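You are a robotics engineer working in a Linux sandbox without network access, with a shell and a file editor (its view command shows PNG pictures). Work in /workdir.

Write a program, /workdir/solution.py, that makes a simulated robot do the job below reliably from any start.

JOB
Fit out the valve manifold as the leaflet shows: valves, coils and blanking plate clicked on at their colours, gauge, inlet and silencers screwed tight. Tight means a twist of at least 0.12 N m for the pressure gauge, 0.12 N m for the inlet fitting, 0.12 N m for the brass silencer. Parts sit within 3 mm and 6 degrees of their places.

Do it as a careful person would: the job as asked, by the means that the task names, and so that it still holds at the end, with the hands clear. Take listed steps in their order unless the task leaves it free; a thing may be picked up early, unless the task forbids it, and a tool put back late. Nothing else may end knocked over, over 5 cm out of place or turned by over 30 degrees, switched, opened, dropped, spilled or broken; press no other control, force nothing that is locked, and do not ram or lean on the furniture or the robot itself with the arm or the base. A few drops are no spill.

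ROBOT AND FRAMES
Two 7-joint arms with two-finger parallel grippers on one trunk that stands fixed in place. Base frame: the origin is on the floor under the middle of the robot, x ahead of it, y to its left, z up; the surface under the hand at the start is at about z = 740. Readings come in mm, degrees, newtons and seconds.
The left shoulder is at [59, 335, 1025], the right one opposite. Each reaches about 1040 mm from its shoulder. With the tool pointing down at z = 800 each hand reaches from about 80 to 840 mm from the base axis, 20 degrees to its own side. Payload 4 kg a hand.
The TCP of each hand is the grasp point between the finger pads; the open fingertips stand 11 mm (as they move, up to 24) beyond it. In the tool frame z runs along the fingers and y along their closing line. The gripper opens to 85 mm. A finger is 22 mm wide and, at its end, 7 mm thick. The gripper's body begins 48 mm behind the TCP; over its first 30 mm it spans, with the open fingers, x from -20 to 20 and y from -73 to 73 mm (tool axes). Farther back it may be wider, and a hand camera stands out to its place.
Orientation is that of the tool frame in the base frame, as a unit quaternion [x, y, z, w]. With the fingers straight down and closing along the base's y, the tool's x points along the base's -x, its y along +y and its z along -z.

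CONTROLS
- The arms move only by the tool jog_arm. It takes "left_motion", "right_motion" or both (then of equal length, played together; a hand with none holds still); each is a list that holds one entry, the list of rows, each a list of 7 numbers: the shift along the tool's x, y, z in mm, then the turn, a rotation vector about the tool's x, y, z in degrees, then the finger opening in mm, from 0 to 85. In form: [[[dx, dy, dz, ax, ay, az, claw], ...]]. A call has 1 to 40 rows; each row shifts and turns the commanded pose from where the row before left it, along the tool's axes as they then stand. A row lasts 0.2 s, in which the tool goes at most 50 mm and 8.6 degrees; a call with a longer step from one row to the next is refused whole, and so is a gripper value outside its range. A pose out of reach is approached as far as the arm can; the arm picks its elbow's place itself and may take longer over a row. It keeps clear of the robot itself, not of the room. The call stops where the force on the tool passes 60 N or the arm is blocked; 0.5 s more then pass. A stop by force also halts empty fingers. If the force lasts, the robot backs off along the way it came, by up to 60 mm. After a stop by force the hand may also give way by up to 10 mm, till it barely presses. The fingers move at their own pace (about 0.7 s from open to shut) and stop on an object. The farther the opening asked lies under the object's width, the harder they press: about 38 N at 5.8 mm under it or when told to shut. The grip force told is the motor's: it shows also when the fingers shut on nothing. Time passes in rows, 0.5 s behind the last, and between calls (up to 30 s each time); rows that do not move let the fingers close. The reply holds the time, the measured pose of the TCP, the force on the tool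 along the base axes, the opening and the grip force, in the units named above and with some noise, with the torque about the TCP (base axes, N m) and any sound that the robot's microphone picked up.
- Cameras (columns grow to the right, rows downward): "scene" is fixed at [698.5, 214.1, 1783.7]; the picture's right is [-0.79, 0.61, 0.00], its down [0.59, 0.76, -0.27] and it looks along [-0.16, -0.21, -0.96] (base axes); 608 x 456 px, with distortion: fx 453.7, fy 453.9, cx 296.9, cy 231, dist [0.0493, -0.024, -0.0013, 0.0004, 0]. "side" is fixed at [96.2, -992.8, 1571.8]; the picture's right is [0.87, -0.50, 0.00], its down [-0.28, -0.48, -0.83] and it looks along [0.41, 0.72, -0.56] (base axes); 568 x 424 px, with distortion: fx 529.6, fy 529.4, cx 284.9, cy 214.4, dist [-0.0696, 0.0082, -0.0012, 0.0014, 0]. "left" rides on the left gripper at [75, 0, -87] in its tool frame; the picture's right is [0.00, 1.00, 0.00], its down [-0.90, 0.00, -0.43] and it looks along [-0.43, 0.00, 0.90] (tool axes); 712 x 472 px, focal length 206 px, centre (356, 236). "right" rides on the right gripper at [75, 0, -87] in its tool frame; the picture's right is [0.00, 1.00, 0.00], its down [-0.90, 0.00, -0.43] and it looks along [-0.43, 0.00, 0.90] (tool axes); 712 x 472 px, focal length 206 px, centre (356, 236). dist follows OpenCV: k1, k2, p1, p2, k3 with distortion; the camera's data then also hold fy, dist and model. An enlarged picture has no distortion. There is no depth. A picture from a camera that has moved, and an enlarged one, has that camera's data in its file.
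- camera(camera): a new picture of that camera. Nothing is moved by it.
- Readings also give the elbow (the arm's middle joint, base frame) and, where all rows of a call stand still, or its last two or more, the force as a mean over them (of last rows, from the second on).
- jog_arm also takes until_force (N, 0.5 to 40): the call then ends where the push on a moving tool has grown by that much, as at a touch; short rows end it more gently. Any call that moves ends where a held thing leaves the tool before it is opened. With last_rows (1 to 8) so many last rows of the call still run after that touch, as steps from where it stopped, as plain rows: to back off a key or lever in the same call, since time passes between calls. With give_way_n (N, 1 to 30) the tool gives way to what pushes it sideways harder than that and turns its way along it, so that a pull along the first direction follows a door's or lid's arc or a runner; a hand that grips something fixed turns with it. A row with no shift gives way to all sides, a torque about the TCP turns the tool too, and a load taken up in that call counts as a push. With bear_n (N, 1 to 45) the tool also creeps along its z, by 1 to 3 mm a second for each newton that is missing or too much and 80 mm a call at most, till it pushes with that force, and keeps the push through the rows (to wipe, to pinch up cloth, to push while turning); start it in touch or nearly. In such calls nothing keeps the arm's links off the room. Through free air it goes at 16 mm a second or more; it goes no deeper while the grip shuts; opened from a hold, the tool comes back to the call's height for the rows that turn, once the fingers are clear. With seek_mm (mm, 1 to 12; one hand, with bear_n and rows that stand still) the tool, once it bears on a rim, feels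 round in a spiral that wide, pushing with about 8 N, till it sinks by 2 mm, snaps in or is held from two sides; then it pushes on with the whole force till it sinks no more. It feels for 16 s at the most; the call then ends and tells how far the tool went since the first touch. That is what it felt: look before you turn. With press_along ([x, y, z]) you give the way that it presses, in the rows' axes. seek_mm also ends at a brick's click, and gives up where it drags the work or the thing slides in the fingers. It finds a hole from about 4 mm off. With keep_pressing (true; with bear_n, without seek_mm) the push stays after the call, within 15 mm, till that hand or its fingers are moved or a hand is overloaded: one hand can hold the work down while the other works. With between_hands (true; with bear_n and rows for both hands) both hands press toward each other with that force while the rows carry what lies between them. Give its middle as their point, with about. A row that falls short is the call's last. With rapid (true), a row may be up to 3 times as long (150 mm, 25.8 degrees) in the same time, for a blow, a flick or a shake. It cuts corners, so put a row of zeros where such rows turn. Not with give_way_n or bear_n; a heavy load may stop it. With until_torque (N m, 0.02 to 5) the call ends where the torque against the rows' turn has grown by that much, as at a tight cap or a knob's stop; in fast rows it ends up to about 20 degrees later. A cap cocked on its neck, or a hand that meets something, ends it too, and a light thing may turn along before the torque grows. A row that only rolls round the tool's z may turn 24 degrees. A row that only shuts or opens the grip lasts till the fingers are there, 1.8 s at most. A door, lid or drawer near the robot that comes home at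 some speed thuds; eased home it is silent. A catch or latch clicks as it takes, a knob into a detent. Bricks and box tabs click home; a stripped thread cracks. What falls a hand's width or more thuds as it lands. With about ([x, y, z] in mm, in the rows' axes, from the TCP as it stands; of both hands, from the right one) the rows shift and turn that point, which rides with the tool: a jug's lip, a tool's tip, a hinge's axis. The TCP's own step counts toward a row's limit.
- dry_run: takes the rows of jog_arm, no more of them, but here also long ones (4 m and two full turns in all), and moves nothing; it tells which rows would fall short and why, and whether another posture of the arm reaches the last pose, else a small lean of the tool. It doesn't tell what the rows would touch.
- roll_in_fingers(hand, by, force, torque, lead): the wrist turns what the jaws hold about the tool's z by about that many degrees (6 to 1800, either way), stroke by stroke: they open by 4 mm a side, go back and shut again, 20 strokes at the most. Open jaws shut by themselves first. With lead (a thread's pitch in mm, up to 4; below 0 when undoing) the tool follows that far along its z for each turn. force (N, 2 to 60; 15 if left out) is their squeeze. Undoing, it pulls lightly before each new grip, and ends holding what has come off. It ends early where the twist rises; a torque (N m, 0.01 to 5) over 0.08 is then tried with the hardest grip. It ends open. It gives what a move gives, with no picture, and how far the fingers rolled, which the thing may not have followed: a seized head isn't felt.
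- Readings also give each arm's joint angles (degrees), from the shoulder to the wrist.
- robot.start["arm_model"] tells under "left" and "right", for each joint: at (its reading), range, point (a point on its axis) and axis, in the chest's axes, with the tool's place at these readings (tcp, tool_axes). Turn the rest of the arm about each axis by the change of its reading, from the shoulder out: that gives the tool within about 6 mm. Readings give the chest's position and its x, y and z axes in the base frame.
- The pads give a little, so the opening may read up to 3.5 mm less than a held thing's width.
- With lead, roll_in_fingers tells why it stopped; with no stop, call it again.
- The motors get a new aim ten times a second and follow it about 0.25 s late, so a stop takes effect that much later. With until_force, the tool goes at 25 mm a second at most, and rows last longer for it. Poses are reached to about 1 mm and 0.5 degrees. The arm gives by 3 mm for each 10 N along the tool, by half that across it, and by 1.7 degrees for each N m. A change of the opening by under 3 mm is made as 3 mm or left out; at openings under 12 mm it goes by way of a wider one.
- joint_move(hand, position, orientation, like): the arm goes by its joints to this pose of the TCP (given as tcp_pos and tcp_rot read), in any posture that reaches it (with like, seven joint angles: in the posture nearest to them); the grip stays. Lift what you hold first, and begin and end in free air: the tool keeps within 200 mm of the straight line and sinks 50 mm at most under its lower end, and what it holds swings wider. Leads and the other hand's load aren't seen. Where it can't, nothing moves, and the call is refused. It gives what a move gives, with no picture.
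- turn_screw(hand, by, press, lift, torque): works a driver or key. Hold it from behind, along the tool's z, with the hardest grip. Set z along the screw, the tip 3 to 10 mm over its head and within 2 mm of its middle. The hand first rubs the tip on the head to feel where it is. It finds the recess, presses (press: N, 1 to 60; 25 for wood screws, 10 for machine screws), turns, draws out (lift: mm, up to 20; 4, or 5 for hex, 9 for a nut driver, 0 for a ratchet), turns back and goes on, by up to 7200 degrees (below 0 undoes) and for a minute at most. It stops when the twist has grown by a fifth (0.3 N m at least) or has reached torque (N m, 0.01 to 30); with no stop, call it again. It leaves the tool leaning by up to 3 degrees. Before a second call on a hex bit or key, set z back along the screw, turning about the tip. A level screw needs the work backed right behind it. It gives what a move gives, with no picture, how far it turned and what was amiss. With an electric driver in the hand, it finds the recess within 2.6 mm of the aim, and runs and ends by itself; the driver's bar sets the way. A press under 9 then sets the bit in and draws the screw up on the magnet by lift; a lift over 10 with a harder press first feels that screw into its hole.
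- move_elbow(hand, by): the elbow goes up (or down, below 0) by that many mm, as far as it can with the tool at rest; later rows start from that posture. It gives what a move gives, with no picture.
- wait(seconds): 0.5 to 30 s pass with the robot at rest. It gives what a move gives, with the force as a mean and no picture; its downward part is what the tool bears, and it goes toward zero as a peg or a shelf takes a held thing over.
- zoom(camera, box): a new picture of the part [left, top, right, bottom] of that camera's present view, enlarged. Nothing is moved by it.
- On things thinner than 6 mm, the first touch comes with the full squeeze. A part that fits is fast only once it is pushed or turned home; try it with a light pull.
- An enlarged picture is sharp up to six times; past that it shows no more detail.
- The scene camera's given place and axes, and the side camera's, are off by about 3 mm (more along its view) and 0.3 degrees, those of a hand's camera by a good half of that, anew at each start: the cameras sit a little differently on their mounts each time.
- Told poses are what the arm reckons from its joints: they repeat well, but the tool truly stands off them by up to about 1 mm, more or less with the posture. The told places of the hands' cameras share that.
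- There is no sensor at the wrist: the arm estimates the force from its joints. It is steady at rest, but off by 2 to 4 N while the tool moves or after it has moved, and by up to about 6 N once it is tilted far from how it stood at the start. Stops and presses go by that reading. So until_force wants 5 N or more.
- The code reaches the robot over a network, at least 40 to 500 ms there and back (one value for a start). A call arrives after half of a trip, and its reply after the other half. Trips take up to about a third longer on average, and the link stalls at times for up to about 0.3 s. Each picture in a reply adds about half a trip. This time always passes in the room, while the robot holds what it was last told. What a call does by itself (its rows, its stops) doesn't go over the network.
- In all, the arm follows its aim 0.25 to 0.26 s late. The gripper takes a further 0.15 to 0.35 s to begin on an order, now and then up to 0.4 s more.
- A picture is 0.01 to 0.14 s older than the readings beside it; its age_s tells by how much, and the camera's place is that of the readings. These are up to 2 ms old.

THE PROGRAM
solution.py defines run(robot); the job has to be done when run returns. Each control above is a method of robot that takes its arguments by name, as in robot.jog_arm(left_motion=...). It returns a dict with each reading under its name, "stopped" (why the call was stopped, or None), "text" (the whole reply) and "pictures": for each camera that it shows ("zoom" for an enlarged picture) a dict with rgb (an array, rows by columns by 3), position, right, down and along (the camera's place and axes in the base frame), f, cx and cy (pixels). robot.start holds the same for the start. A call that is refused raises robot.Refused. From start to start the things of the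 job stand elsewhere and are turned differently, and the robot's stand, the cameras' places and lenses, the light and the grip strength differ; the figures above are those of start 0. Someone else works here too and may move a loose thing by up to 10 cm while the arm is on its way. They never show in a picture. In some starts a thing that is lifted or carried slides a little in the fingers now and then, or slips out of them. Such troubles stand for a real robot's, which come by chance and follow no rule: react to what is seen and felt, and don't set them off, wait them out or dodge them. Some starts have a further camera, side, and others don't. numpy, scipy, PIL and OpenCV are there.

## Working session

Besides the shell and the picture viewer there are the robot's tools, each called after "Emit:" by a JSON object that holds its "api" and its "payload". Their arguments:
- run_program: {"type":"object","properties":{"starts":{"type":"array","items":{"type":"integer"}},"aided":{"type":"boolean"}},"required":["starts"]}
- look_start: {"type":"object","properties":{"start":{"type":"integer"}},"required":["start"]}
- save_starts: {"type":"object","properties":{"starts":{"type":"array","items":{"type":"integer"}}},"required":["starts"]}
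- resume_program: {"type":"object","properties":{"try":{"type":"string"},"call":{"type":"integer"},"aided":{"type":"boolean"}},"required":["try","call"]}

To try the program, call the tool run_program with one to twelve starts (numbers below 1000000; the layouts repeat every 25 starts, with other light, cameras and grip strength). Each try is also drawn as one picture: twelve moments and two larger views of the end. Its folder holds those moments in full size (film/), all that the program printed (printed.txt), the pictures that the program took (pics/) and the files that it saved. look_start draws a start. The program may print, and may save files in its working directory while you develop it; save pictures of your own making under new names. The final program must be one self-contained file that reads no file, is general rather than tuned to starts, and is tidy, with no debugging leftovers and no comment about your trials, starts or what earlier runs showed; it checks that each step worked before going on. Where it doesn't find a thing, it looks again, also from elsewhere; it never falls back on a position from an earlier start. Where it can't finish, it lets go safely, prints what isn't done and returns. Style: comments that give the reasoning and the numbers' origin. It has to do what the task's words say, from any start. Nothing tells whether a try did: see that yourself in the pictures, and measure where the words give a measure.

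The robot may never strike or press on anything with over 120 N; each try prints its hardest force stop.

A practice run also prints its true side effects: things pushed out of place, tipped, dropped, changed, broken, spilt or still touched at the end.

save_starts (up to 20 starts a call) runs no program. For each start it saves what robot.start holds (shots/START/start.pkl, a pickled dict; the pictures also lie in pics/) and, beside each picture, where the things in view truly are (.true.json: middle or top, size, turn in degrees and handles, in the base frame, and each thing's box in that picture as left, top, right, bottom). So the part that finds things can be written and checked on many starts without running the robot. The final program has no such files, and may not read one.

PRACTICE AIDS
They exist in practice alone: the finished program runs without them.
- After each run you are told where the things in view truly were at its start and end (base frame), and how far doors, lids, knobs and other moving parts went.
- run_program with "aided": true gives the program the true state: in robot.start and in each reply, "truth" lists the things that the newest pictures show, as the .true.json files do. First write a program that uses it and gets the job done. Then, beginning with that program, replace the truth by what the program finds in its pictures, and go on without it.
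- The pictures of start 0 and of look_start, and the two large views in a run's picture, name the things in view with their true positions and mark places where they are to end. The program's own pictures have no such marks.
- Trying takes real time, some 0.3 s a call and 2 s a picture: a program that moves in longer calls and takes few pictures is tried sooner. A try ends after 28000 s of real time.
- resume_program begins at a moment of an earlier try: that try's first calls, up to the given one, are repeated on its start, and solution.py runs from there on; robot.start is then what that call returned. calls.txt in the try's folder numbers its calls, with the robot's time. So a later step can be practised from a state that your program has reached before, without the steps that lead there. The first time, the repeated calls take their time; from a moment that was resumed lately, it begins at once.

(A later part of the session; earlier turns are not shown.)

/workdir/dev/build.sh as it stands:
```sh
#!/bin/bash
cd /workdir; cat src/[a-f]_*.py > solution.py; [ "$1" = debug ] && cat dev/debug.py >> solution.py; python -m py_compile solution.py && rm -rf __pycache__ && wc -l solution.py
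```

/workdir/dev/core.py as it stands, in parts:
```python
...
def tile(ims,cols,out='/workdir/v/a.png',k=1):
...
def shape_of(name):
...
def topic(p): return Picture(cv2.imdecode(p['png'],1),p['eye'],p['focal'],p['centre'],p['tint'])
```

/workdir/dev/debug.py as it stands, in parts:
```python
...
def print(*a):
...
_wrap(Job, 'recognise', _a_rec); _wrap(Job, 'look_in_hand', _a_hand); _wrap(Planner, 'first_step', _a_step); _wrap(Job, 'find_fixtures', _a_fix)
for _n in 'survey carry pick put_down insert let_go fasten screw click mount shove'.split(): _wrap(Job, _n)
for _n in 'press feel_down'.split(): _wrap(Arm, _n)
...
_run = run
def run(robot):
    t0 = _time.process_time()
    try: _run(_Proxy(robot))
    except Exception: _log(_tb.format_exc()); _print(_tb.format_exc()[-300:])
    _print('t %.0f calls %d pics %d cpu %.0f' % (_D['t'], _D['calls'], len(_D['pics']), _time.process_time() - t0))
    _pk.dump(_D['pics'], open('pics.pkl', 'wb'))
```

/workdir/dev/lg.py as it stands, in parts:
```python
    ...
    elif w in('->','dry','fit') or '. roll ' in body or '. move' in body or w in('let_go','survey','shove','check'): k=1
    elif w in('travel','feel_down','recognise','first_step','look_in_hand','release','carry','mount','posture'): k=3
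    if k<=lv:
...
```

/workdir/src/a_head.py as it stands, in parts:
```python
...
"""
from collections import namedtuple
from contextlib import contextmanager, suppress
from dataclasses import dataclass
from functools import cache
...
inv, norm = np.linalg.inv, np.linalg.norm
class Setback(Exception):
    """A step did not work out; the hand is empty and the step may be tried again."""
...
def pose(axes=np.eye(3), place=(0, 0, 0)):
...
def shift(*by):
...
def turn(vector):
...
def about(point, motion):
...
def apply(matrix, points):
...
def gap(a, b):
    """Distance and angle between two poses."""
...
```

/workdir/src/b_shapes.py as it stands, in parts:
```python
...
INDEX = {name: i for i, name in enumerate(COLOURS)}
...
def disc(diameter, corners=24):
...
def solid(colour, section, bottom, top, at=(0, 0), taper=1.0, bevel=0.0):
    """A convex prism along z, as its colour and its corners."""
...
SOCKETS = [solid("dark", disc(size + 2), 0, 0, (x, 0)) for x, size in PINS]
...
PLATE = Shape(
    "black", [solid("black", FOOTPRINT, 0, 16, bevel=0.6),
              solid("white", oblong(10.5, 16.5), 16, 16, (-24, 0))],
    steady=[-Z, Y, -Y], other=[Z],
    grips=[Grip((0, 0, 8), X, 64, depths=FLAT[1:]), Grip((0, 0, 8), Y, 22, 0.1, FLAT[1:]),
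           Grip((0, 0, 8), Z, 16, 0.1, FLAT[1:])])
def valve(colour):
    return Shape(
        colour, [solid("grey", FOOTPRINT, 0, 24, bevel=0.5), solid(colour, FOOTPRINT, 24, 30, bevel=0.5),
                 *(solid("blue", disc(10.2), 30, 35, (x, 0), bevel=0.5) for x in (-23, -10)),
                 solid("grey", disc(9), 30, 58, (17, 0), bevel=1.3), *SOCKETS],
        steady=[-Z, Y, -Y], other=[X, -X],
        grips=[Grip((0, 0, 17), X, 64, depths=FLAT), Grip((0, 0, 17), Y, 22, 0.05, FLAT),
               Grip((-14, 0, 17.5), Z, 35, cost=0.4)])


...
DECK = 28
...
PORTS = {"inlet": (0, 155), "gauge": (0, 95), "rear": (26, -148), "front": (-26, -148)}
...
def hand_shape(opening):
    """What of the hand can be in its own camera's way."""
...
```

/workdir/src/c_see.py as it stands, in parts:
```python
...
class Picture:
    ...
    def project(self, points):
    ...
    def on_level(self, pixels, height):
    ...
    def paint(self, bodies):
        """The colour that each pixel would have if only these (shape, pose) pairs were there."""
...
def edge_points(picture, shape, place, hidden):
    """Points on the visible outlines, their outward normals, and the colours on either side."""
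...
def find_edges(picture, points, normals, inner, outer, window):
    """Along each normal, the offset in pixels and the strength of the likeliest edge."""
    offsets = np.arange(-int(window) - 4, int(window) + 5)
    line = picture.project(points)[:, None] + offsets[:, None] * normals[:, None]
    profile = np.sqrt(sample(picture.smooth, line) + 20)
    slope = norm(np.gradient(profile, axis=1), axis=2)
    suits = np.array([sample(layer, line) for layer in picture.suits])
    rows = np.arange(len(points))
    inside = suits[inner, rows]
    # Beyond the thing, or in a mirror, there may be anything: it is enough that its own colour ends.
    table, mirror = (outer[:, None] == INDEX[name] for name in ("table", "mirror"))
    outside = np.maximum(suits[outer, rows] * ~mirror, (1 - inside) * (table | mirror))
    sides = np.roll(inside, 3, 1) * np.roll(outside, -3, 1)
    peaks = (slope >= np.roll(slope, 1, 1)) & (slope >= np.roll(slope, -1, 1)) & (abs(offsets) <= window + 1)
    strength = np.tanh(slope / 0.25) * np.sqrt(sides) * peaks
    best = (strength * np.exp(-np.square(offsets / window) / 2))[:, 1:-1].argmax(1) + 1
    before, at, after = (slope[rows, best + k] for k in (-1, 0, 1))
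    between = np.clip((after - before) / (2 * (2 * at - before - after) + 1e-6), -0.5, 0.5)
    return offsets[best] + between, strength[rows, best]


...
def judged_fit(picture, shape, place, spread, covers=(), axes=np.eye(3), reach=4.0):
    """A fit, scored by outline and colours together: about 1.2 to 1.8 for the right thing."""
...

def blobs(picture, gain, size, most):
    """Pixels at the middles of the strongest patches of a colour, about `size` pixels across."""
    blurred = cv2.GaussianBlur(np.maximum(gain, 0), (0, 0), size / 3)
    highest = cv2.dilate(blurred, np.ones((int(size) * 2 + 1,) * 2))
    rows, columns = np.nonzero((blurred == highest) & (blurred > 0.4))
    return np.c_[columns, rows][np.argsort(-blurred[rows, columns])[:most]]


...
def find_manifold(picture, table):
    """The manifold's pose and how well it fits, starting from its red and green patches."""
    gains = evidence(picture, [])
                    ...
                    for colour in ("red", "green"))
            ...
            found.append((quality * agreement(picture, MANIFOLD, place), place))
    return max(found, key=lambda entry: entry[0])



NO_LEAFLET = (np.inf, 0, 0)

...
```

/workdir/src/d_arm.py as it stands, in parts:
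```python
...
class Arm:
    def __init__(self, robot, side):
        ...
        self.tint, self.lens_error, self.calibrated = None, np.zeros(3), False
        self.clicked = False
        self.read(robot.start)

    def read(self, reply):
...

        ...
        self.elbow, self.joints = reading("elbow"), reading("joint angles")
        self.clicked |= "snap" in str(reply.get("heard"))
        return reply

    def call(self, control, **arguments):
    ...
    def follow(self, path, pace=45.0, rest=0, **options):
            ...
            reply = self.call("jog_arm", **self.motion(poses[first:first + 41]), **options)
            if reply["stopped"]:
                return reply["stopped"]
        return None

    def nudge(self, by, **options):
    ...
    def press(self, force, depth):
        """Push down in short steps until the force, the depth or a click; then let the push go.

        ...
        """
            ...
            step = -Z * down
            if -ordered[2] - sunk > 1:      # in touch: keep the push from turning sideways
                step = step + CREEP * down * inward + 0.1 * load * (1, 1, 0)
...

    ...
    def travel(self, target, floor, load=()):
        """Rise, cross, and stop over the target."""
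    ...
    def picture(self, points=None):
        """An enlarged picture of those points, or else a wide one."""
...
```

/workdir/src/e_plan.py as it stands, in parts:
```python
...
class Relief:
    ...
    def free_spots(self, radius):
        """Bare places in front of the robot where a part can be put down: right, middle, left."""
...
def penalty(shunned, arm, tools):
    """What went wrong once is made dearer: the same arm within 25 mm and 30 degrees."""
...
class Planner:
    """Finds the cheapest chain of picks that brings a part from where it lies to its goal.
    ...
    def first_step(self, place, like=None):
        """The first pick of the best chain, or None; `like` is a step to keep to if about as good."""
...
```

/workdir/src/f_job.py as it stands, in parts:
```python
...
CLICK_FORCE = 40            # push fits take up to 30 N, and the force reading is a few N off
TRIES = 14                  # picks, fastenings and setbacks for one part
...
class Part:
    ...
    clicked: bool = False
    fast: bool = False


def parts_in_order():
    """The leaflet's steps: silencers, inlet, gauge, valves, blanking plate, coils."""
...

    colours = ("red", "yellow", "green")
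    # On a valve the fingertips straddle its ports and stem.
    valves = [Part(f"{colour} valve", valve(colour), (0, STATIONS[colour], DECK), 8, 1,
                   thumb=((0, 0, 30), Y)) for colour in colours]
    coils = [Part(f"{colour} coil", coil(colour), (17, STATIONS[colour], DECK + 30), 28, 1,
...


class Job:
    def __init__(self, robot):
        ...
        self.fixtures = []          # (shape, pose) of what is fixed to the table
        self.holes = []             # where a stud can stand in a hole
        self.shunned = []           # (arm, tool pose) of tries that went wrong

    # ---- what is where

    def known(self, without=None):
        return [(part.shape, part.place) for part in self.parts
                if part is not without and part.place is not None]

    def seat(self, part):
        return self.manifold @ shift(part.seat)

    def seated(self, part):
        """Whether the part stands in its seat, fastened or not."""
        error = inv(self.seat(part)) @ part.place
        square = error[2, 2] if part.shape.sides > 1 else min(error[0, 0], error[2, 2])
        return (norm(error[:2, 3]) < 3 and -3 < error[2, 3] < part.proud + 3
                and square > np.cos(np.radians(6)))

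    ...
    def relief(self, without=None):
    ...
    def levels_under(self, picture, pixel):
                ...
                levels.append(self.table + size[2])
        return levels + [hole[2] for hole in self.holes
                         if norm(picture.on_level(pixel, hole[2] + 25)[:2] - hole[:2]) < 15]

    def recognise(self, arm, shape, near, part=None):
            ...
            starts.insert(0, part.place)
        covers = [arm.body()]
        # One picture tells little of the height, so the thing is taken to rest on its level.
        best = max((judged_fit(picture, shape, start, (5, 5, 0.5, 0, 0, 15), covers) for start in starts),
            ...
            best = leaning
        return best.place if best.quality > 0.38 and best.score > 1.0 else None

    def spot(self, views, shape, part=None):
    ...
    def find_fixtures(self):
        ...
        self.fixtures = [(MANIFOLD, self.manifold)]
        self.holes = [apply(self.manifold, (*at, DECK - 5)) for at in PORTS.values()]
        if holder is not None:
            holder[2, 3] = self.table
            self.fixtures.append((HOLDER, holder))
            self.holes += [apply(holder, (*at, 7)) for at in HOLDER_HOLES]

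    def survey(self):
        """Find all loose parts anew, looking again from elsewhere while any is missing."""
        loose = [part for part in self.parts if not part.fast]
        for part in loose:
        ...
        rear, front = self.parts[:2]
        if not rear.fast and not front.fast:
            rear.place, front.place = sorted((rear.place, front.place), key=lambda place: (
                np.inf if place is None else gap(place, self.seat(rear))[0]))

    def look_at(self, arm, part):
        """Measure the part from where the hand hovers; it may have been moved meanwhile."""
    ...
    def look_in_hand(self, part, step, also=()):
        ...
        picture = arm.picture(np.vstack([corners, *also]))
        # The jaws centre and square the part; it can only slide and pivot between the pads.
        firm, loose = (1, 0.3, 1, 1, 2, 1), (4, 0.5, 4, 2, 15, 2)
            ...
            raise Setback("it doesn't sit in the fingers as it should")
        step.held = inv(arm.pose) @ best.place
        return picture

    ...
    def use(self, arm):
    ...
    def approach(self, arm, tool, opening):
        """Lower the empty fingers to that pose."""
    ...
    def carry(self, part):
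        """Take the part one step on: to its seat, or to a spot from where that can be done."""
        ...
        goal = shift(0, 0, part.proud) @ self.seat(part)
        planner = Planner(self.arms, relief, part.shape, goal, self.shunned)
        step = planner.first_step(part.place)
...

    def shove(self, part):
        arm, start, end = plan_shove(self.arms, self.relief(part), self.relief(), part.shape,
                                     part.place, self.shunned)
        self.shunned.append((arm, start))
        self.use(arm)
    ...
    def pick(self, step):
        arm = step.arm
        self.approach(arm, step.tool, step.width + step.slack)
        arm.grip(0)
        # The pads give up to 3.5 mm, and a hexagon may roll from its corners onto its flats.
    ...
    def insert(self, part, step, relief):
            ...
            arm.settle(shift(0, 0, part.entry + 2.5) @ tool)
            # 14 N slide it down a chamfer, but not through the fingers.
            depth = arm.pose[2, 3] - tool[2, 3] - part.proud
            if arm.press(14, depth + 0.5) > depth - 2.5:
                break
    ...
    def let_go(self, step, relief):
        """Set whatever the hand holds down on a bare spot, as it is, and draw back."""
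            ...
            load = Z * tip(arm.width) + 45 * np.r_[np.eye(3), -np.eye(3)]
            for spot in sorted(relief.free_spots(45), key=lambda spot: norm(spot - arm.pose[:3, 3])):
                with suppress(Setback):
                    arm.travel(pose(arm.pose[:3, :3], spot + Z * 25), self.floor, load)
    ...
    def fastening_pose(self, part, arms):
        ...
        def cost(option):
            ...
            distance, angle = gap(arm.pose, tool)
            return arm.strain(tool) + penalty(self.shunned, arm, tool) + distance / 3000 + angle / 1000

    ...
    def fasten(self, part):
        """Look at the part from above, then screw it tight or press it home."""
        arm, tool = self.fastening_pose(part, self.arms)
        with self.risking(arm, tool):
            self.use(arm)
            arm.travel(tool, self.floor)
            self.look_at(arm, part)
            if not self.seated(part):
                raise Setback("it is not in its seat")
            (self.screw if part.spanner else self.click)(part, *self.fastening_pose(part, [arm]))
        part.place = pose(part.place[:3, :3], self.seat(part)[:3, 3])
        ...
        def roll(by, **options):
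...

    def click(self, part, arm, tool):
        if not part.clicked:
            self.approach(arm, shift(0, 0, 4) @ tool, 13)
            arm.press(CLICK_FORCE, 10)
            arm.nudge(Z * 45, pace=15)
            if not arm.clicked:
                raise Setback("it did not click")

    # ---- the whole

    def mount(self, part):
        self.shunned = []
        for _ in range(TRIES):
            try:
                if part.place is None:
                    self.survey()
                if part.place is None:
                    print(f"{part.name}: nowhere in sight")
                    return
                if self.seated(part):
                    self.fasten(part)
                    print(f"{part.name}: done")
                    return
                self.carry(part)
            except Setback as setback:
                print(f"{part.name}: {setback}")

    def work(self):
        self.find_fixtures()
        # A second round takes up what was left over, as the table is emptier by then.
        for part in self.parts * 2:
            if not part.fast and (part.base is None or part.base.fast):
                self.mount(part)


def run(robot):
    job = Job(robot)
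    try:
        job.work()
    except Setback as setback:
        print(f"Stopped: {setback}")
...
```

View /workdir/v/a.png

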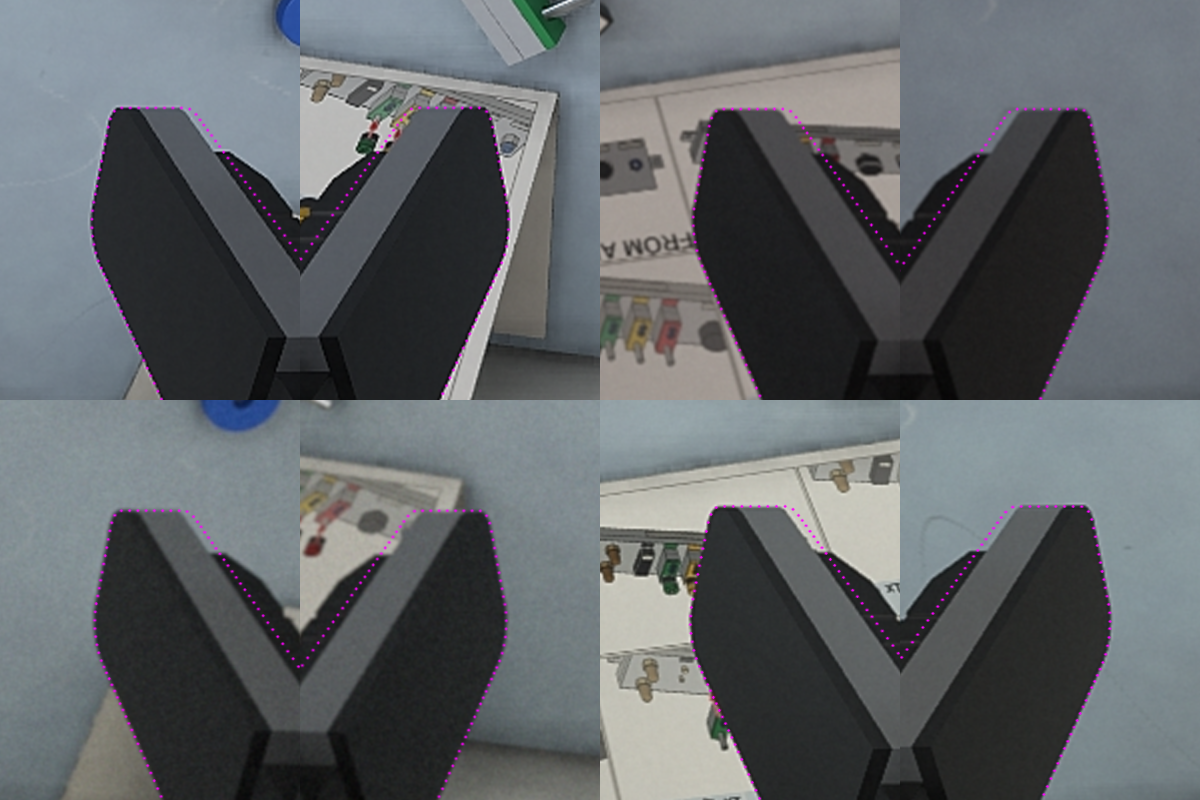

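```bash
cd /workdir && cat > dev/t13.py <<'E'
import sys; sys.path.insert(0,'/workdir/dev')
from core import *
import pickle
rows=pickle.load(open('/workdir/dev/hand.pkl','rb'))
rng=np.random.default_rng(0)
def infit(pic,sh,T,held,width):
    view=[(hand_shape(width),T)],T[:3,:3]; exp=T@held
    tries=[judged_fit(pic,sh,exp,(1,0.3,1,1,2,1),*view,3)]
    tries+=[judged_fit(pic,sh,shift(0,0,-d)@exp,(3,0.5,3,1,2,1),*view,4) for d in (0,4,8)]
    tries+=[judged_fit(pic,sh,shift(0,0,-d)@T@about(Z*10,turn(Y*a))@held,(4,0.5,4,2,15,2),*view,5) for d,a in product((0,5),(0,12,-12))]
    return tries,exp
pens=[(0,0),(0.005,0.003),(0.008,0.006),(0.012,0.012)]
for mode in ('as is','slid','pivot'):
  E={p:[] for p in pens}
  for r in rows:
    sh=shape_of('brass silencer' if 'silencer' in r['name'] else r['name']); p=r['pic']; T=p['tool']; pic=topic(p); held=r['held']
    if mode=='slid': held=inv(T)@shift(0,0,rng.uniform(3,8))@T@held
    if mode=='pivot': held=about(Z*10,turn(Y*rng.choice([-1,1])*rng.uniform(6,14)))@held
    tries,exp=infit(pic,sh,T,held,p['width'])
    for pen in pens:
        f=max(tries,key=lambda f:f.score-pen[0]*norm(apply(f.place,sh.middle)-apply(exp,sh.middle))-pen[1]*gap(f.place,exp)[1])
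        e=apply(f.place,sh.middle)-r['truth']['centre']; dt=np.degrees(np.arccos(np.clip(f.place[2,2],-1,1)))-r['truth']['tilt']
        E[pen].append((norm(e[:2]),abs(e[2]),abs(dt)))
        if pen==pens[2] and (norm(e[:2])>2.9 or abs(e[2])>3.2 or abs(dt)>3.5): print(' ',mode,r['run'][-1],r['call'],r['name'],r['kind'],e.round(1),'dt %.0f q %.2f'%(dt,f.quality))
  for pen in pens:
    e=np.array(E[pen]); print(mode,pen,'mean',e.mean(0),'max',e.max(0),'bad',((e[:,0]>2.9)|(e[:,2]>3.5)).sum())
E
python dev/t13.py
```

```text
  as is 2 291 red valve final [-0.3  0.  -1.3] dt 4 q 0.51
  as is 8 103 front silencer stage [-2.8  0.7  0.6] dt -0 q 0.50
as is (0, 0) mean [1.2  0.95 0.95] max [ 3.32  4.53 16.27] bad 7
as is (0.005, 0.003) mean [1.15 0.87 0.88] max [ 3.32  2.63 16.27] bad 5
as is (0.008, 0.006) mean [1.11 0.8  0.59] max [2.9  2.63 3.98] bad 2
as is (0.012, 0.012) mean [1.12 0.78 0.55] max [2.9  2.63 3.98] bad 2
  slid 0 387 inlet fitting final [ 0.3 -1.9  2.4] dt 5 q 0.65
  slid 0 640 green valve final [-0.7 -0.4 -2.4] dt 4 q 0.45
  slid 2 291 red valve final [-0.3 -0.  -1.2] dt 4 q 0.51
slid (0, 0) mean [1.19 0.86 1.03] max [ 4.04  2.84 16.34] bad 7
slid (0.005, 0.003) mean [1.19 0.84 1.01] max [ 4.04  2.69 16.34] bad 6
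slid (0.008, 0.006) mean [1.11 0.77 0.72] max [2.82 2.44 5.21] bad 3
slid (0.012, 0.012) mean [1.1  0.76 0.69] max [2.82 2.44 5.21] bad 2
  pivot 1 306 inlet fitting final [0.2 1.4 0.2] dt 10 q 0.71
  pivot 0 322 inlet fitting final [1.3 0.3 1.8] dt 5 q 0.63
  pivot 0 387 inlet fitting final [ 0.1 -1.7  2.1] dt 5 q 0.65
  pivot 0 450 inlet fitting final [ 0.6 -0.8  1.2] dt 5 q 0.63
  pivot 0 621 green valve stage [ 1.6  1.7 -2.2] dt -8 q 0.79
  pivot 2 291 red valve final [-0.3 -0.1 -1.3] dt 5 q 0.51
  pivot 3 154 front silencer stage [-3.9 -0.2 -3.1] dt 3 q 0.35
  pivot 3 598 blanking plate stage [-3.5  2.  -2.7] dt -0 q 0.78
pivot (0, 0) mean [1.23 0.95 0.99] max [4.04 4.35 7.61] bad 8
pivot (0.005, 0.003) mean [1.2  0.91 1.14] max [ 4.04  3.14 10.22] bad 8
pivot (0.008, 0.006) mean [1.2  0.9  1.14] max [ 4.04  3.14 10.22] bad 8
pivot (0.012, 0.012) mean [1.27 0.96 2.17] max [ 5.04  4.54 13.54] bad 17
```

```bash
cd /workdir && cat > dev/t14.py <<'E'
import sys; sys.path.insert(0,'/workdir/dev')
from core import *
import pickle
rows=pickle.load(open('/workdir/dev/hand.pkl','rb'))
ims=[]
for r in rows:
    if (r['run'][-1],r['call']) not in (('2',291),('0',640),('0',793),('3',154)): continue
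    sh=shape_of('brass silencer' if 'silencer' in r['name'] else r['name']); p=r['pic']; T=p['tool']; pic=topic(p)
    view=[(hand_shape(p['width']),T)],T[:3,:3]
    f=judged_fit(pic,sh,T@r['held'],(2,0.5,2,1,2,1),*view,3)
    hidden=cv2.dilate(pic.paint(view[0]),np.ones((7,7),np.uint8))
    P,N,i,o=edge_points(pic,sh,f.place,hidden); off,st=find_edges(pic,P,N,i,o,2.5)
    c=pic.project(apply(f.place,sh.middle)).astype(int); x0,y0=np.maximum(c-(160,110),0); k=2
    im=cv2.resize(pic.rgb[y0:y0+220,x0:x0+320],None,fx=k,fy=k,interpolation=cv2.INTER_CUBIC)
    for q,s in zip(pic.project(P),st):
        cv2.circle(im,tuple(np.rint(((q-(x0,y0)+.5)*k-.5)).astype(int).tolist()),2,(int(255*(1-s)),int(255*s),0),-1)
    ims.append(im); d=pic.paint([(sh,f.place)])*(pic.paint(view[0])==0); names=list(INDEX)
    print(r['call'],f.quality,f.score,[(names[n],float(pic.suits[n][d==n].mean().round(2)),np.percentile(pic.features[d==n],(15,85),axis=0).T.round(2).tolist()) for n in np.unique(d[d>0])])
tile(ims,2)
E
python dev/t14.py | sed -E 's/([0-9]\.[0-9]{2})[0-9]+/\1/g'
```

```text
640 0.47 1.12 [('grey', 0.62, [[-0.35, 0.08], [-0.31, -0.01], [-0.59, -0.15]]), ('green', 0.67, [[-0.45, -0.3], [-0.41, -0.34], [-0.46, -0.19]]), ('blue', 0.67, [[-0.54, -0.11], [0.17, 0.41], [-0.66, -0.05]])]
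793 0.57 1.24 [('black', 0.73, [[0.0, 0.11], [-0.12, -0.02], [-0.98, -0.82]]), ('green', 0.63, [[-0.53, -0.31], [-0.45, -0.28], [-0.86, -0.42]])]
291 0.49 1.20 [('grey', 0.54, [[0.02, 0.93], [-0.07, -0.0], [-0.43, -0.08]]), ('red', 0.81, [[0.75, 0.92], [-0.06, -0.03], [-0.13, 0.1]]), ('blue', 0.64, [[-0.18, 0.62], [0.36, 0.51], [-0.63, -0.09]])]
154 0.28 0.84 [('brass', 0.61, [[0.1, 0.22], [-0.5, -0.11], [-1.76, 0.09]]), ('brown', 0.52, [[0.24, 0.3], [-0.51, -0.4], [-0.85, -0.56]])]
```

View /workdir/v/a.png

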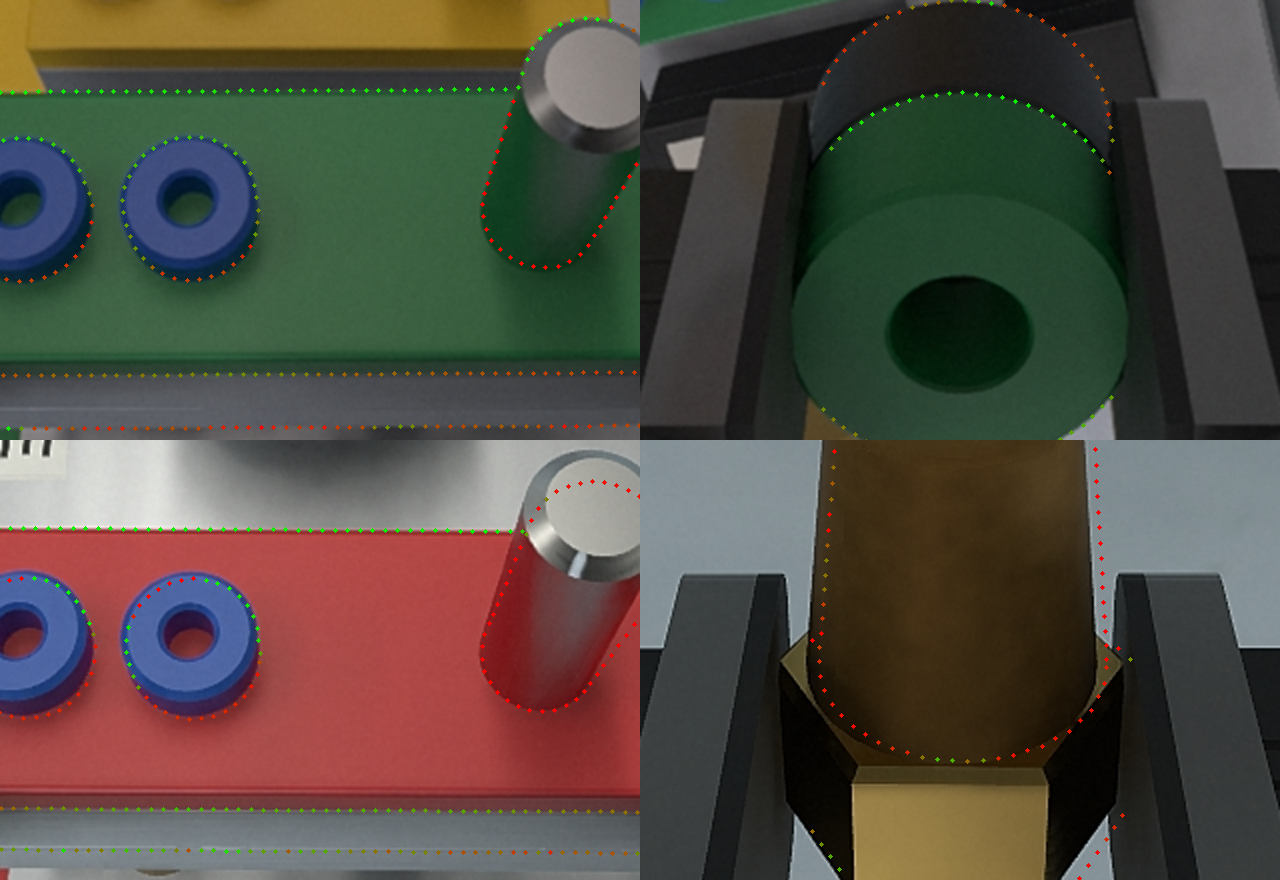

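```bash
cd /workdir && python - <<'E'
def sub(p,old,new,n=1):
    s=open(p).read(); assert s.count(old)>=1,(p,old); open(p,'w').write(s.replace(old,new) if n==0 else s.replace(old,new,n))
B,C,D,E_,F=['src/%s.py'%n for n in('b_shapes','c_see','d_arm','e_plan','f_job')]
sub(B,'''                 solid("grey", disc(9), 30, 58, (17, 0), bevel=1.3), *SOCKETS],''',
'''                 solid("mirror", disc(9), 30, 56.7, (17, 0)),
                 solid("steel", disc(9), 56.7, 58, (17, 0), taper=0.7), *SOCKETS],''')
s=open(C).read()
old=s[s.index("    # Beyond the thing, or in a mirror"):s.index("    sides = np.roll(inside, 3, 1)")]
sub(C,old,'''    # Beyond the thing, or in a mirror, there may be anything: it is enough that its own colour ends.
    mirror, table = INDEX["mirror"], INDEX["table"]
    ended = (1 - inside * (inner != mirror)[:, None]) * np.isin(outer, (table, mirror))[:, None]
    outside = np.maximum(suits[outer, rows] * (outer != mirror)[:, None], ended)
''')
sub(C,'''def blobs(picture''','''def by_label(picture, place, covers, likely):
    """The plate has one outline four ways round. Its label tells which, or else `likely` does."""
    bare = picture.paint(covers) == 0

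    def worth(way):
        drawing = picture.paint([(PLATE, way)]) * bare
        label, body = (picture.features[cv2.erode(np.uint8(drawing == INDEX[colour]), None) > 0, 2]
                       for colour in ("white", "black"))
        # Even in the shade the label is twice as bright as the rest; out of sight it says nothing.
        contrast = np.median(label) - np.median(body) - 0.35 if min(len(label), len(body)) > 30 else 0
        return contrast - gap(way, likely)[1] / 1e4

    return max((place @ about(PLATE.middle, turn(180 * axis)) for axis in (0 * X, X, Y, Z)), key=worth)


def fit_held(picture, shape, tool, held, covers):
    """Fit a part in the fingers. They centre and square it, but it may have slid or pivoted."""
    expected = tool @ held
    starts = [(expected, (1, 0.5, 1, 1, 2, 1), 3)]
    starts += [(shift(0, 0, -drop) @ expected, (3, 1, 3, 1, 2, 1), 4) for drop in (0, 4, 8)]
    starts += [(shift(0, 0, -drop) @ tool @ about(Z * 10, turn(Y * pivot)) @ held, (4, 1, 4, 2, 15, 2), 5)
               for drop, pivot in product((0, 5), (0, 12, -12))]

    def worth(found):
        """Mostly it stays as it was taken, so any change has to earn its place."""
        slid = norm(apply(found.place, shape.middle) - apply(expected, shape.middle))
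        return found.score - 0.008 * slid - 0.007 * gap(found.place, expected)[1]

    return max((judged_fit(picture, shape, start, spread, covers, tool[:3, :3], reach)
                for start, spread, reach in starts), key=worth)


def blobs(picture''')
sub(C,'''    return max(found, key=lambda entry: entry[0])



NO_LEAFLET''','''    return max(found, key=lambda entry: entry[0])


NO_LEAFLET''')
E
cat > dev/t13.py <<'E'
import sys; sys.path.insert(0,'/workdir/dev')
from core import *
import pickle
rows=pickle.load(open('/workdir/dev/hand.pkl','rb'))
rng=np.random.default_rng(0)
for mode in sys.argv[1:] or ('asis','slid','pivot'):
  E=[]
  for r in rows:
    sh=shape_of('brass silencer' if 'silencer' in r['name'] else r['name']); p=r['pic']; T=p['tool']; pic=topic(p); held=r['held']
    if mode=='slid': held=inv(T)@shift(0,0,rng.uniform(3,8))@T@held
    if mode=='pivot': held=about(Z*10,turn(Y*rng.choice([-1,1])*rng.uniform(6,14)))@held
    cov=[(hand_shape(p['width']),T)]
    f=fit_held(pic,sh,T,held,cov)
    e=apply(f.place,sh.middle)-r['truth']['centre']; dt=np.degrees(np.arccos(np.clip(f.place[2,2],-1,1)))-r['truth']['tilt']
    E.append((norm(e[:2]),abs(e[2]),abs(dt),f.quality,f.score))
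    if sh is PLATE and mode=='asis': print('label',r['call'],gap(by_label(pic,f.place,cov,f.place),f.place)[1].round())
    if (norm(e[:2])>2.9 or abs(e[2])>3.2 or abs(dt)>3.5): print(' ',mode,r['run'][-1],r['call'],r['name'],r['kind'],e.round(1),'dt %.0f q %.2f'%(dt,f.quality))
  e=np.array(E); print(mode,'mean',e.mean(0),'max',e.max(0)[:3],'bad',((e[:,0]>2.9)|(e[:,2]>3.5)).sum(),np.sort(e[:,3])[:3],np.sort(e[:,4])[:3])
E
python dev/t13.py
```

```text
label 619 0.0
label 681 0.0
label 464 0.0
label 598 0.0
label 354 0.0
asis mean [1.12 0.79 0.52 0.69 1.46] max [2.79 2.65 2.21] bad 0 [0.36 0.48 0.49] [0.94 1.12 1.13]
  slid 0 387 inlet fitting final [ 0.2 -1.9  2.3] dt 5 q 0.65
slid mean [1.09 0.69 0.6  0.69 1.46] max [2.54 2.83 5.12] bad 1 [0.37 0.48 0.49] [0.95 1.13 1.13]
  pivot 1 306 inlet fitting final [0.2 1.4 0.2] dt 10 q 0.71
  pivot 0 322 inlet fitting final [1.4 0.2 1.8] dt 5 q 0.64
  pivot 0 387 inlet fitting final [ 0.1 -1.7  2.1] dt 5 q 0.65
  pivot 0 450 inlet fitting final [ 0.7 -0.9  1.3] dt 5 q 0.64
  pivot 0 621 green valve stage [ 1.8  2.5 -2.3] dt -12 q 0.80
  pivot 3 154 front silencer stage [-3.6  0.2 -2.7] dt 2 q 0.36
  pivot 3 598 blanking plate stage [-3.5  2.  -2.5] dt -0 q 0.79
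pivot mean [1.21 0.9  1.05 0.69 1.46] max [ 4.05  3.03 12.16] bad 7 [0.36 0.47 0.48] [0.94 1.12 1.13]
```

```bash
cd /workdir && cat > dev/ed.py <<'E'
def sub(p,old,new):
    s=open(p).read(); assert s.count(old)==1,(p,s.count(old),old); open(p,'w').write(s.replace(old,new))
def between(p,a,b,new):
    s=open(p).read(); assert s.count(a)==1,(p,s.count(a),a); i=s.index(a); j=s.index(b,i) if b else len(s); open(p,'w').write(s[:i]+new+s[j:])
A,B,C,D,P,F=['/workdir/src/%s.py'%n for n in('a_head','b_shapes','c_see','d_arm','e_plan','f_job')]
DBG='/workdir/dev/debug.py'
E
python - <<'E'
import sys; sys.path.insert(0,'dev')
from ed import *
sub(D,'''        self.clicked = False
        self.read(robot.start)''','''        self.clicked = self.popped = False
        self.read(robot.start)''')
sub(D,'''        self.clicked |= "snap" in str(reply.get("heard"))
''','''        self.clicked |= "snap" in str(reply.get("heard"))
        self.popped |= "pop" in str(reply.get("heard"))
''')
sub(D,'''            if reply["stopped"]:
                return reply["stopped"]
''','''            if "left the tool" in str(reply["stopped"]):
                raise Setback("it slipped out of the fingers")
            if reply["stopped"]:
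                return reply["stopped"]
''')
sub(D,'''            if -ordered[2] - sunk > 1:      # in touch: keep the push from turning sideways''',
'''            if load[2] > 5:                 # it bears: keep the push from turning sideways''')

sub(F,'''    fast: bool = False

''','''    fast: bool = False
    shunned: list = field(default_factory=list)     # (arm, tool pose) of tries that went wrong

''')
sub(A,'from dataclasses import dataclass','from dataclasses import dataclass, field')
sub(A,'from collections import namedtuple','from collections import Counter, namedtuple')
sub(F,'''    # On a valve the fingertips straddle its ports and stem.''','''    # On a valve the fingertips straddle the ports, clear of where the coil goes.''')
sub(F,'thumb=((0, 0, 30), Y))','thumb=((-10, 0, 30), Y))')
sub(F,'''        self.holes = []             # where a stud can stand in a hole
        self.shunned = []           # (arm, tool pose) of tries that went wrong
''','''        self.perches = []           # where a part's foot can be: in a hole or on a stem
''')
sub(F,'''        return (norm(error[:2, 3]) < 3 and''','''        return (norm(error[:2, 3]) < 4.5 and''')
sub(F,'''        return levels + [hole[2] for hole in self.holes
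                         if norm(picture.on_level(pixel, hole[2] + 25)[:2] - hole[:2]) < 15]''','''        return levels + [perch[2] for perch in self.perches
                         if norm(picture.on_level(pixel, perch[2] + 20)[:2] - perch[:2]) < 15]''')
sub(F,'''        covers = [arm.body()]
        # One picture''','''        covers = [arm.body(), *((other.shape, other.place) for other in self.parts
                                if part and other.base is part and self.seated(other))]
        # One picture''')
sub(F,'''        return best.place if best.quality > 0.38 and best.score > 1.0 else None
''','''        if best.quality < 0.38 or best.score < 1.0:
            return None
        return by_label(picture, best.place, covers, starts[0]) if shape is PLATE else best.place
''')
sub(F,'''        """Whether the part stands in its seat, fastened or not."""
''','''        """Whether the part stands in its seat, fastened or not."""
        if part.place is None:
            return False
''')
sub(F,'''        self.holes = [apply(self.manifold, (*at, DECK - 5)) for at in PORTS.values()]
''','''        self.perches = [self.seat(part)[:3, 3] + Z * part.proud for part in self.parts
                        if part.shape.sides > 1]
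''')
sub(F,'self.holes += [','self.perches += [')
sub(F,'''        loose = [part for part in self.parts if not part.fast]''','''        loose = [part for part in self.parts if not self.seated(part)]''')
sub(F,'''        if not rear.fast and not front.fast:
''','''        if rear in loose and front in loose:
''')
between(F,'''        # The jaws centre and square the part; it can only''','''        step.held = inv(arm.pose) @ best.place''','''        best = fit_held(picture, shape, arm.pose, step.held, [arm.body()])
        if best.quality < 0.28:
            raise Setback("it doesn't sit in the fingers as it should")
        if shape is PLATE and step.final and gap(
                by_label(picture, best.place, [arm.body()], best.place), best.place)[1] > 90:
            raise Setback("it is the wrong way round")
''')
between(F,'''        planner = Planner(self.arms, relief, part.shape, goal, self.shunned)''','''    def shove(self, part):''','''        planner = Planner(self.arms, relief, part.shape, goal, part.shunned)
        step = planner.first_step(part.place)
        # The last look should be from right over the grasp, as the camera's errors are least there.
        for _ in range(3):
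            if step is None:
                break
            with part.risking(step.arm, step.tool):
                self.use(step.arm)
                step.arm.travel(step.tool, self.floor)
                self.look_at(step.arm, part)
            if self.seated(part):
                return
            looked, step = step, planner.first_step(part.place, like=step)
            if step and step.arm is looked.arm and np.less(gap(looked.tool, step.tool), (15, 25)).all():
                break
        if step is None:
            self.shove(part)
            return
        part.place, part.turned, part.clicked = None, 0.0, False
        with part.risking(step.arm, step.tool):
            self.pick(step)
        with part.risking(step.arm, step.target @ inv(step.held)):
            try:
                (self.insert if step.final else self.put_down)(part, step, relief)
            except Setback:
                self.let_go(step, relief)
                raise

''')
sub(F,'''of tries that went wrong

''','''of tries that went wrong

    @contextmanager
    def risking(self, arm, tool):
        """Remember this pose if what is done there goes wrong, so as to try another one."""
        try:
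            yield
        except Setback:
            self.shunned.append((arm, tool))
            raise

''')
sub(F,'''                                     part.place, self.shunned)
        self.shunned.append((arm, start))''','''                                     part.place, part.shunned)
        part.shunned.append((arm, start))''')
sub(F,'''        arm = step.arm
        self.approach(arm, step.tool, step.width + step.slack)''','''        arm = step.arm
        self.use(arm)
        self.approach(arm, step.tool, step.width + step.slack)''')
sub(F,'''            # 14 N slide it down a chamfer, but not through the fingers.
            depth = arm.pose[2, 3] - tool[2, 3] - part.proud
''','''            # A coil is led 10 mm on and slides the rest: held, it could lever its valve off.
            depth = arm.pose[2, 3] - tool[2, 3] - max(part.proud, part.entry - 10)
            # 14 N slide a part down a chamfer, but not through the fingers.
''')
sub(F,'''            for spot in sorted(relief.free_spots(45), key=lambda spot: norm(spot - arm.pose[:3, 3])):
''','''            # The nearest spot comes first, unless the trouble was right there.
            for spot in sorted(relief.free_spots(45),
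                               key=lambda spot: (norm((spot - arm.pose[:3, 3])[:2]) - 60) % 2000):
''')
sub(F,'penalty(self.shunned, arm, tool) + distance','penalty(part.shunned, arm, tool) + distance')
sub(F,'''        with self.risking(arm, tool):
            self.use(arm)
            arm.travel(tool, self.floor)
            self.look_at(arm, part)
            if not self.seated(part):
                raise Setback("it is not in its seat")
''','''        with part.risking(arm, tool):
            self.use(arm)
            arm.travel(tool, self.floor)
            self.look_at(arm, part)
            if not self.seated(part):
                raise Setback("it is not in its seat")
            # The manifold's measure and this one are about equally good.
            part.place[:3, 3] = (part.place[:3, 3] + self.seat(part)[:3, 3] + Z * part.proud) / 2
''')
between(F,'''    def click(self, part, arm, tool):''','''def run(robot):''','''    def click(self, part, arm, tool):
        self.approach(arm, shift(0, 0, 4) @ tool, 13)
        arm.press(CLICK_FORCE, 10)
        part.clicked |= arm.clicked
        arm.nudge(Z * 45, pace=15)
        if not part.clicked:
            raise Setback("it did not click")

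    # ---- the whole

    def advance(self, part):
        """Do the next thing that the part needs."""
        if part.place is None:
            self.survey()
        if part.place is None:
            raise Setback("it is nowhere in sight")
        if self.seated(part):
            self.fasten(part)
            print(f"{part.name}: done")
        else:
            self.carry(part)

    def heed_pops(self):
        """A pop is a push fit coming loose. Which one isn't known, so all are pressed again."""
        for arm in self.arms:
            if arm.popped:
                print("Something popped loose.")
                arm.popped = False
                for part in self.parts:
                    part.fast &= part.thumb is None

    def work(self):
        self.find_fixtures()
        # A second round takes up what was left over, as the table is emptier by then.
        for _ in range(2):
            tries = Counter()
            while due := [part for part in self.parts if not part.fast and tries[part] < TRIES
                          and (part.base is None or part.base.fast)]:
                part = due[0]
                tries[part] += 1
                try:
                    self.advance(part)
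                except Setback as setback:
                    print(f"{part.name}: {setback}")
                    tries[part] += 4 * ("nowhere" in str(setback))
                self.heed_pops()


''')
sub(DBG,'click mount shove','click advance shove')
sub('/workdir/dev/lg.py',"'carry','mount'","'carry','advance'")
E
sed -i 's/^sub(DBG.*//' dev/ed.py; dev/build.sh debug; grep -n "shunned" src/f_job.py
```

```text
1622 solution.py
27:    shunned: list = field(default_factory=list)     # (arm, tool pose) of tries that went wrong
35:            self.shunned.append((arm, tool))
280:        planner = Planner(self.arms, relief, part.shape, goal, part.shunned)
310:                                     part.place, part.shunned)
311:        part.shunned.append((arm, start))
430:            return arm.strain(tool) + penalty(part.shunned, arm, tool) + distance / 3000 + angle / 1000
```

Emit:
{"api": "run_program", "payload": {"starts": [3,4,5,6], "aided": true}}

```text
start 3: the program ran to its end; ended at 1505 s after 662 calls; force stops 0; side effects: none; picture: runs/017_start3/film.png
truly, at the start (base frame, mm): inlet fitting middle [491.0, 39.0, 751.0], turned -90.0 degrees; pressure gauge middle [700.0, 316.0, 759.0], turned 137.0 degrees; brass silencer middle [416.0, 231.0, 750.0], turned 1.0 degrees; brass silencer middle [564.0, 212.0, 750.0], turned -27.0 degrees; red valve middle [716.0, 35.0, 751.0], turned -19.0 degrees; yellow valve middle [765.0, -145.0, 751.0], turned 97.0 degrees; green valve middle [757.0, 197.0, 751.0], turned -52.0 degrees; blanking plate middle [760.0, -56.0, 748.0], turned -66.0 degrees; red coil middle [526.0, -114.0, 753.0], turned -135.0 degrees; yellow coil middle [434.0, -207.0, 753.0], turned -135.0 degrees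; green coil middle [680.0, -341.0, 753.0], turned -32.0 degrees
truly, at the end (base frame, mm): inlet fitting middle [617.0, 135.0, 776.0], turned -119.0 degrees; pressure gauge middle [617.0, 75.0, 779.0], turned 179.0 degrees; brass silencer middle [591.0, -168.0, 781.0], turned 74.0 degrees; brass silencer middle [643.0, -168.0, 781.0], turned 90.0 degrees; red valve middle [617.0, 10.0, 797.0], turned -90.0 degrees; yellow valve middle [617.0, -30.0, 797.0], turned -90.0 degrees; green valve middle [617.0, -70.0, 797.0], turned -90.0 degrees; blanking plate middle [617.0, -110.0, 776.0], turned -90.0 degrees; red coil middle [634.0, 10.0, 811.0], turned -24.0 degrees; yellow coil middle [634.0, -30.0, 811.0], turned 132.0 degrees; green coil middle [634.0, -70.0, 811.0], turned 48.0 degrees; rod end middle [547.0, 565.0, 748.0], turned -90.0 degrees; blue cap middle [547.0, 640.0, 745.0], turned -90.0 degrees; rod end middle [617.0, 565.0, 748.0], turned -90.0 degrees; blue cap middle [627.0, 640.0, 745.0], turned -90.0 degrees; rod end middle [687.0, 565.0, 748.0], turned -90.0 degrees
520 inlet fitting: it slipped out of the fingers
587 inlet fitting: it slipped out of the fingers
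945 red valve: it slipped out of the fingers
1116 yellow valve: it slipped out of the fingers
1505 The manifold is fitted out.
t 1505 calls 662 pics 119 cpu 276

start 4: the program ran to its end; ended at 1278 s after 535 calls; force stops 0; side effects: none; picture: runs/017_start4/film.png
truly, at the start (base frame, mm): inlet fitting middle [694.0, 184.0, 751.0], turned 28.0 degrees; pressure gauge middle [632.0, 260.0, 766.0], turned -90.0 degrees; brass silencer middle [468.0, 231.0, 750.0], turned -58.0 degrees; brass silencer middle [372.0, 123.0, 750.0], turned -170.0 degrees; red valve middle [753.0, -50.0, 751.0], turned 45.0 degrees; yellow valve middle [727.0, -252.0, 751.0], turned -175.0 degrees; green valve middle [729.0, 76.0, 769.0], turned -98.0 degrees; blanking plate middle [764.0, -166.0, 748.0], turned -136.0 degrees; red coil middle [654.0, -315.0, 753.0], turned 17.0 degrees; yellow coil middle [451.0, -245.0, 753.0], turned -84.0 degrees; green coil middle [416.0, -332.0, 753.0], turned 127.0 degrees; rod end middle [547.0, 515.0, 748.0], turned -90.0 degrees; rod end middle [617.0, 515.0, 748.0], turned -90.0 degrees
truly, at the end (base frame, mm): inlet fitting middle [617.0, 85.0, 776.0], turned -90.0 degrees; pressure gauge middle [617.0, 25.0, 779.0], turned 48.0 degrees; brass silencer middle [591.0, -218.0, 781.0], turned -129.0 degrees; brass silencer middle [643.0, -218.0, 781.0], turned 30.0 degrees; red valve middle [617.0, -40.0, 797.0], turned -90.0 degrees; yellow valve middle [617.0, -80.0, 797.0], turned -90.0 degrees; green valve middle [617.0, -120.0, 797.0], turned -90.0 degrees; blanking plate middle [617.0, -160.0, 776.0], turned -90.0 degrees; red coil middle [634.0, -40.0, 811.0], turned 110.0 degrees; yellow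 coil middle [634.0, -80.0, 811.0], turned 118.0 degrees; green coil middle [634.0, -120.0, 811.0], turned 48.0 degrees; rod end middle [547.0, 515.0, 748.0], turned -90.0 degrees; blue cap middle [547.0, 590.0, 745.0], turned -90.0 degrees; rod end middle [617.0, 515.0, 748.0], turned -90.0 degrees; blue cap middle [627.0, 590.0, 745.0], turned -90.0 degrees; rod end middle [687.0, 515.0, 748.0], turned -90.0 degrees
112 rear silencer: it slipped out of the fingers
1148 yellow coil: it slipped out of the fingers
1278 The manifold is fitted out.
t 1278 calls 535 pics 81 cpu 145

start 5: the program ran to its end; ended at 1779 s after 847 calls; force stops 0; side effects: none; picture: runs/017_start5/film.png
truly, at the start (base frame, mm): inlet fitting middle [520.0, 17.0, 751.0], turned -118.0 degrees; pressure gauge middle [702.0, 257.0, 759.0], turned 114.0 degrees; brass silencer middle [493.0, 265.0, 750.0], turned 44.0 degrees; brass silencer middle [537.0, 195.0, 750.0], turned 106.0 degrees; red valve middle [750.0, -3.0, 751.0], turned -160.0 degrees; yellow valve middle [733.0, -125.0, 751.0], turned -1.0 degrees; green valve middle [749.0, 103.0, 751.0], turned -140.0 degrees; blanking plate middle [746.0, -59.0, 748.0], turned -92.0 degrees; red coil middle [727.0, -264.0, 753.0], turned 18.0 degrees; yellow coil middle [503.0, -73.0, 753.0], turned -173.0 degrees; green coil middle [526.0, -262.0, 753.0], turned -71.0 degrees
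truly, at the end (base frame, mm): inlet fitting middle [617.0, 135.0, 776.0], turned 45.0 degrees; pressure gauge middle [617.0, 75.0, 779.0], turned 103.0 degrees; brass silencer middle [591.0, -168.0, 781.0], turned 77.0 degrees; brass silencer middle [643.0, -168.0, 781.0], turned 88.0 degrees; red valve middle [617.0, 10.0, 797.0], turned -90.0 degrees; yellow valve middle [617.0, -30.0, 797.0], turned -90.0 degrees; green valve middle [617.0, -70.0, 797.0], turned -90.0 degrees; blanking plate middle [617.0, -110.0, 776.0], turned -90.0 degrees; red coil middle [634.0, 10.0, 811.0], turned 69.0 degrees; yellow coil middle [634.0, -30.0, 811.0], turned 29.0 degrees; green coil middle [634.0, -70.0, 811.0], turned 109.0 degrees; rod end middle [547.0, 565.0, 748.0], turned -90.0 degrees; blue cap middle [547.0, 640.0, 745.0], turned -90.0 degrees; rod end middle [617.0, 565.0, 748.0], turned -90.0 degrees; blue cap middle [627.0, 640.0, 745.0], turned -90.0 degrees; rod end middle [687.0, 565.0, 748.0], turned -90.0 degrees
713 red valve: it slipped out of the fingers
975 green valve: it doesn't go in
1095 blanking plate: the fingers did not close on it
1227 yellow coil: it slipped out of the fingers
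1658 yellow coil: held like this it can't be put in
1779 The manifold is fitted out.
t 1779 calls 847 pics 139 cpu 213

start 6: the program ran to its end; ended at 1586 s after 691 calls; force stops 0; side effects: none; picture: runs/017_start6/film.png
truly, at the start (base frame, mm): inlet fitting middle [469.0, 151.0, 751.0], turned -55.0 degrees; pressure gauge middle [611.0, 367.0, 759.0], turned 122.0 degrees; brass silencer middle [530.0, 410.0, 750.0], turned -114.0 degrees; brass silencer middle [472.0, 324.0, 750.0], turned -125.0 degrees; red valve middle [716.0, 142.0, 751.0], turned -12.0 degrees; yellow valve middle [707.0, -117.0, 751.0], turned -16.0 degrees; green valve middle [668.0, 249.0, 769.0], turned 56.0 degrees; blanking plate middle [656.0, 14.0, 748.0], turned 173.0 degrees; red coil middle [466.0, -154.0, 753.0], turned 46.0 degrees; yellow coil middle [424.0, -259.0, 753.0], turned 70.0 degrees; green coil middle [637.0, -200.0, 753.0], turned -17.0 degrees; leaflet middle [886.0, 30.0, 873.0], turned -90.0 degrees; rod end middle [497.0, 615.0, 748.0], turned -90.0 degrees
truly, at the end (base frame, mm): inlet fitting middle [567.0, 185.0, 776.0], turned -75.0 degrees; pressure gauge middle [567.0, 125.0, 779.0], turned -160.0 degrees; brass silencer middle [541.0, -118.0, 781.0], turned 60.0 degrees; brass silencer middle [593.0, -118.0, 781.0], turned -42.0 degrees; red valve middle [567.0, 60.0, 797.0], turned -90.0 degrees; yellow valve middle [567.0, 20.0, 797.0], turned -90.0 degrees; green valve middle [567.0, -20.0, 797.0], turned -90.0 degrees; blanking plate middle [567.0, -60.0, 776.0], turned -90.0 degrees; red coil middle [584.0, 60.0, 811.0], turned -19.0 degrees; yellow coil middle [584.0, 20.0, 811.0], turned 17.0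 degrees; green coil middle [584.0, -20.0, 811.0], turned -90.0 degrees; rod end middle [497.0, 615.0, 748.0], turned -90.0 degrees; rod end middle [567.0, 615.0, 748.0], turned -90.0 degrees; blue cap middle [497.0, 690.0, 745.0], turned -90.0 degrees; green gear shaft middle [547.0, -717.0, 788.0], turned -90.0 degrees; rod end middle [637.0, 615.0, 748.0], turned -90.0 degrees
96 rear silencer: it slipped out of the fingers
172 rear silencer: it slipped out of the fingers
446 front silencer: held like this it can't be put in
1003 red valve: it slipped out of the fingers
1174 yellow valve: it slipped out of the fingers
1586 The manifold is fitted out.
t 1586 calls 691 pics 125 cpu 267
```

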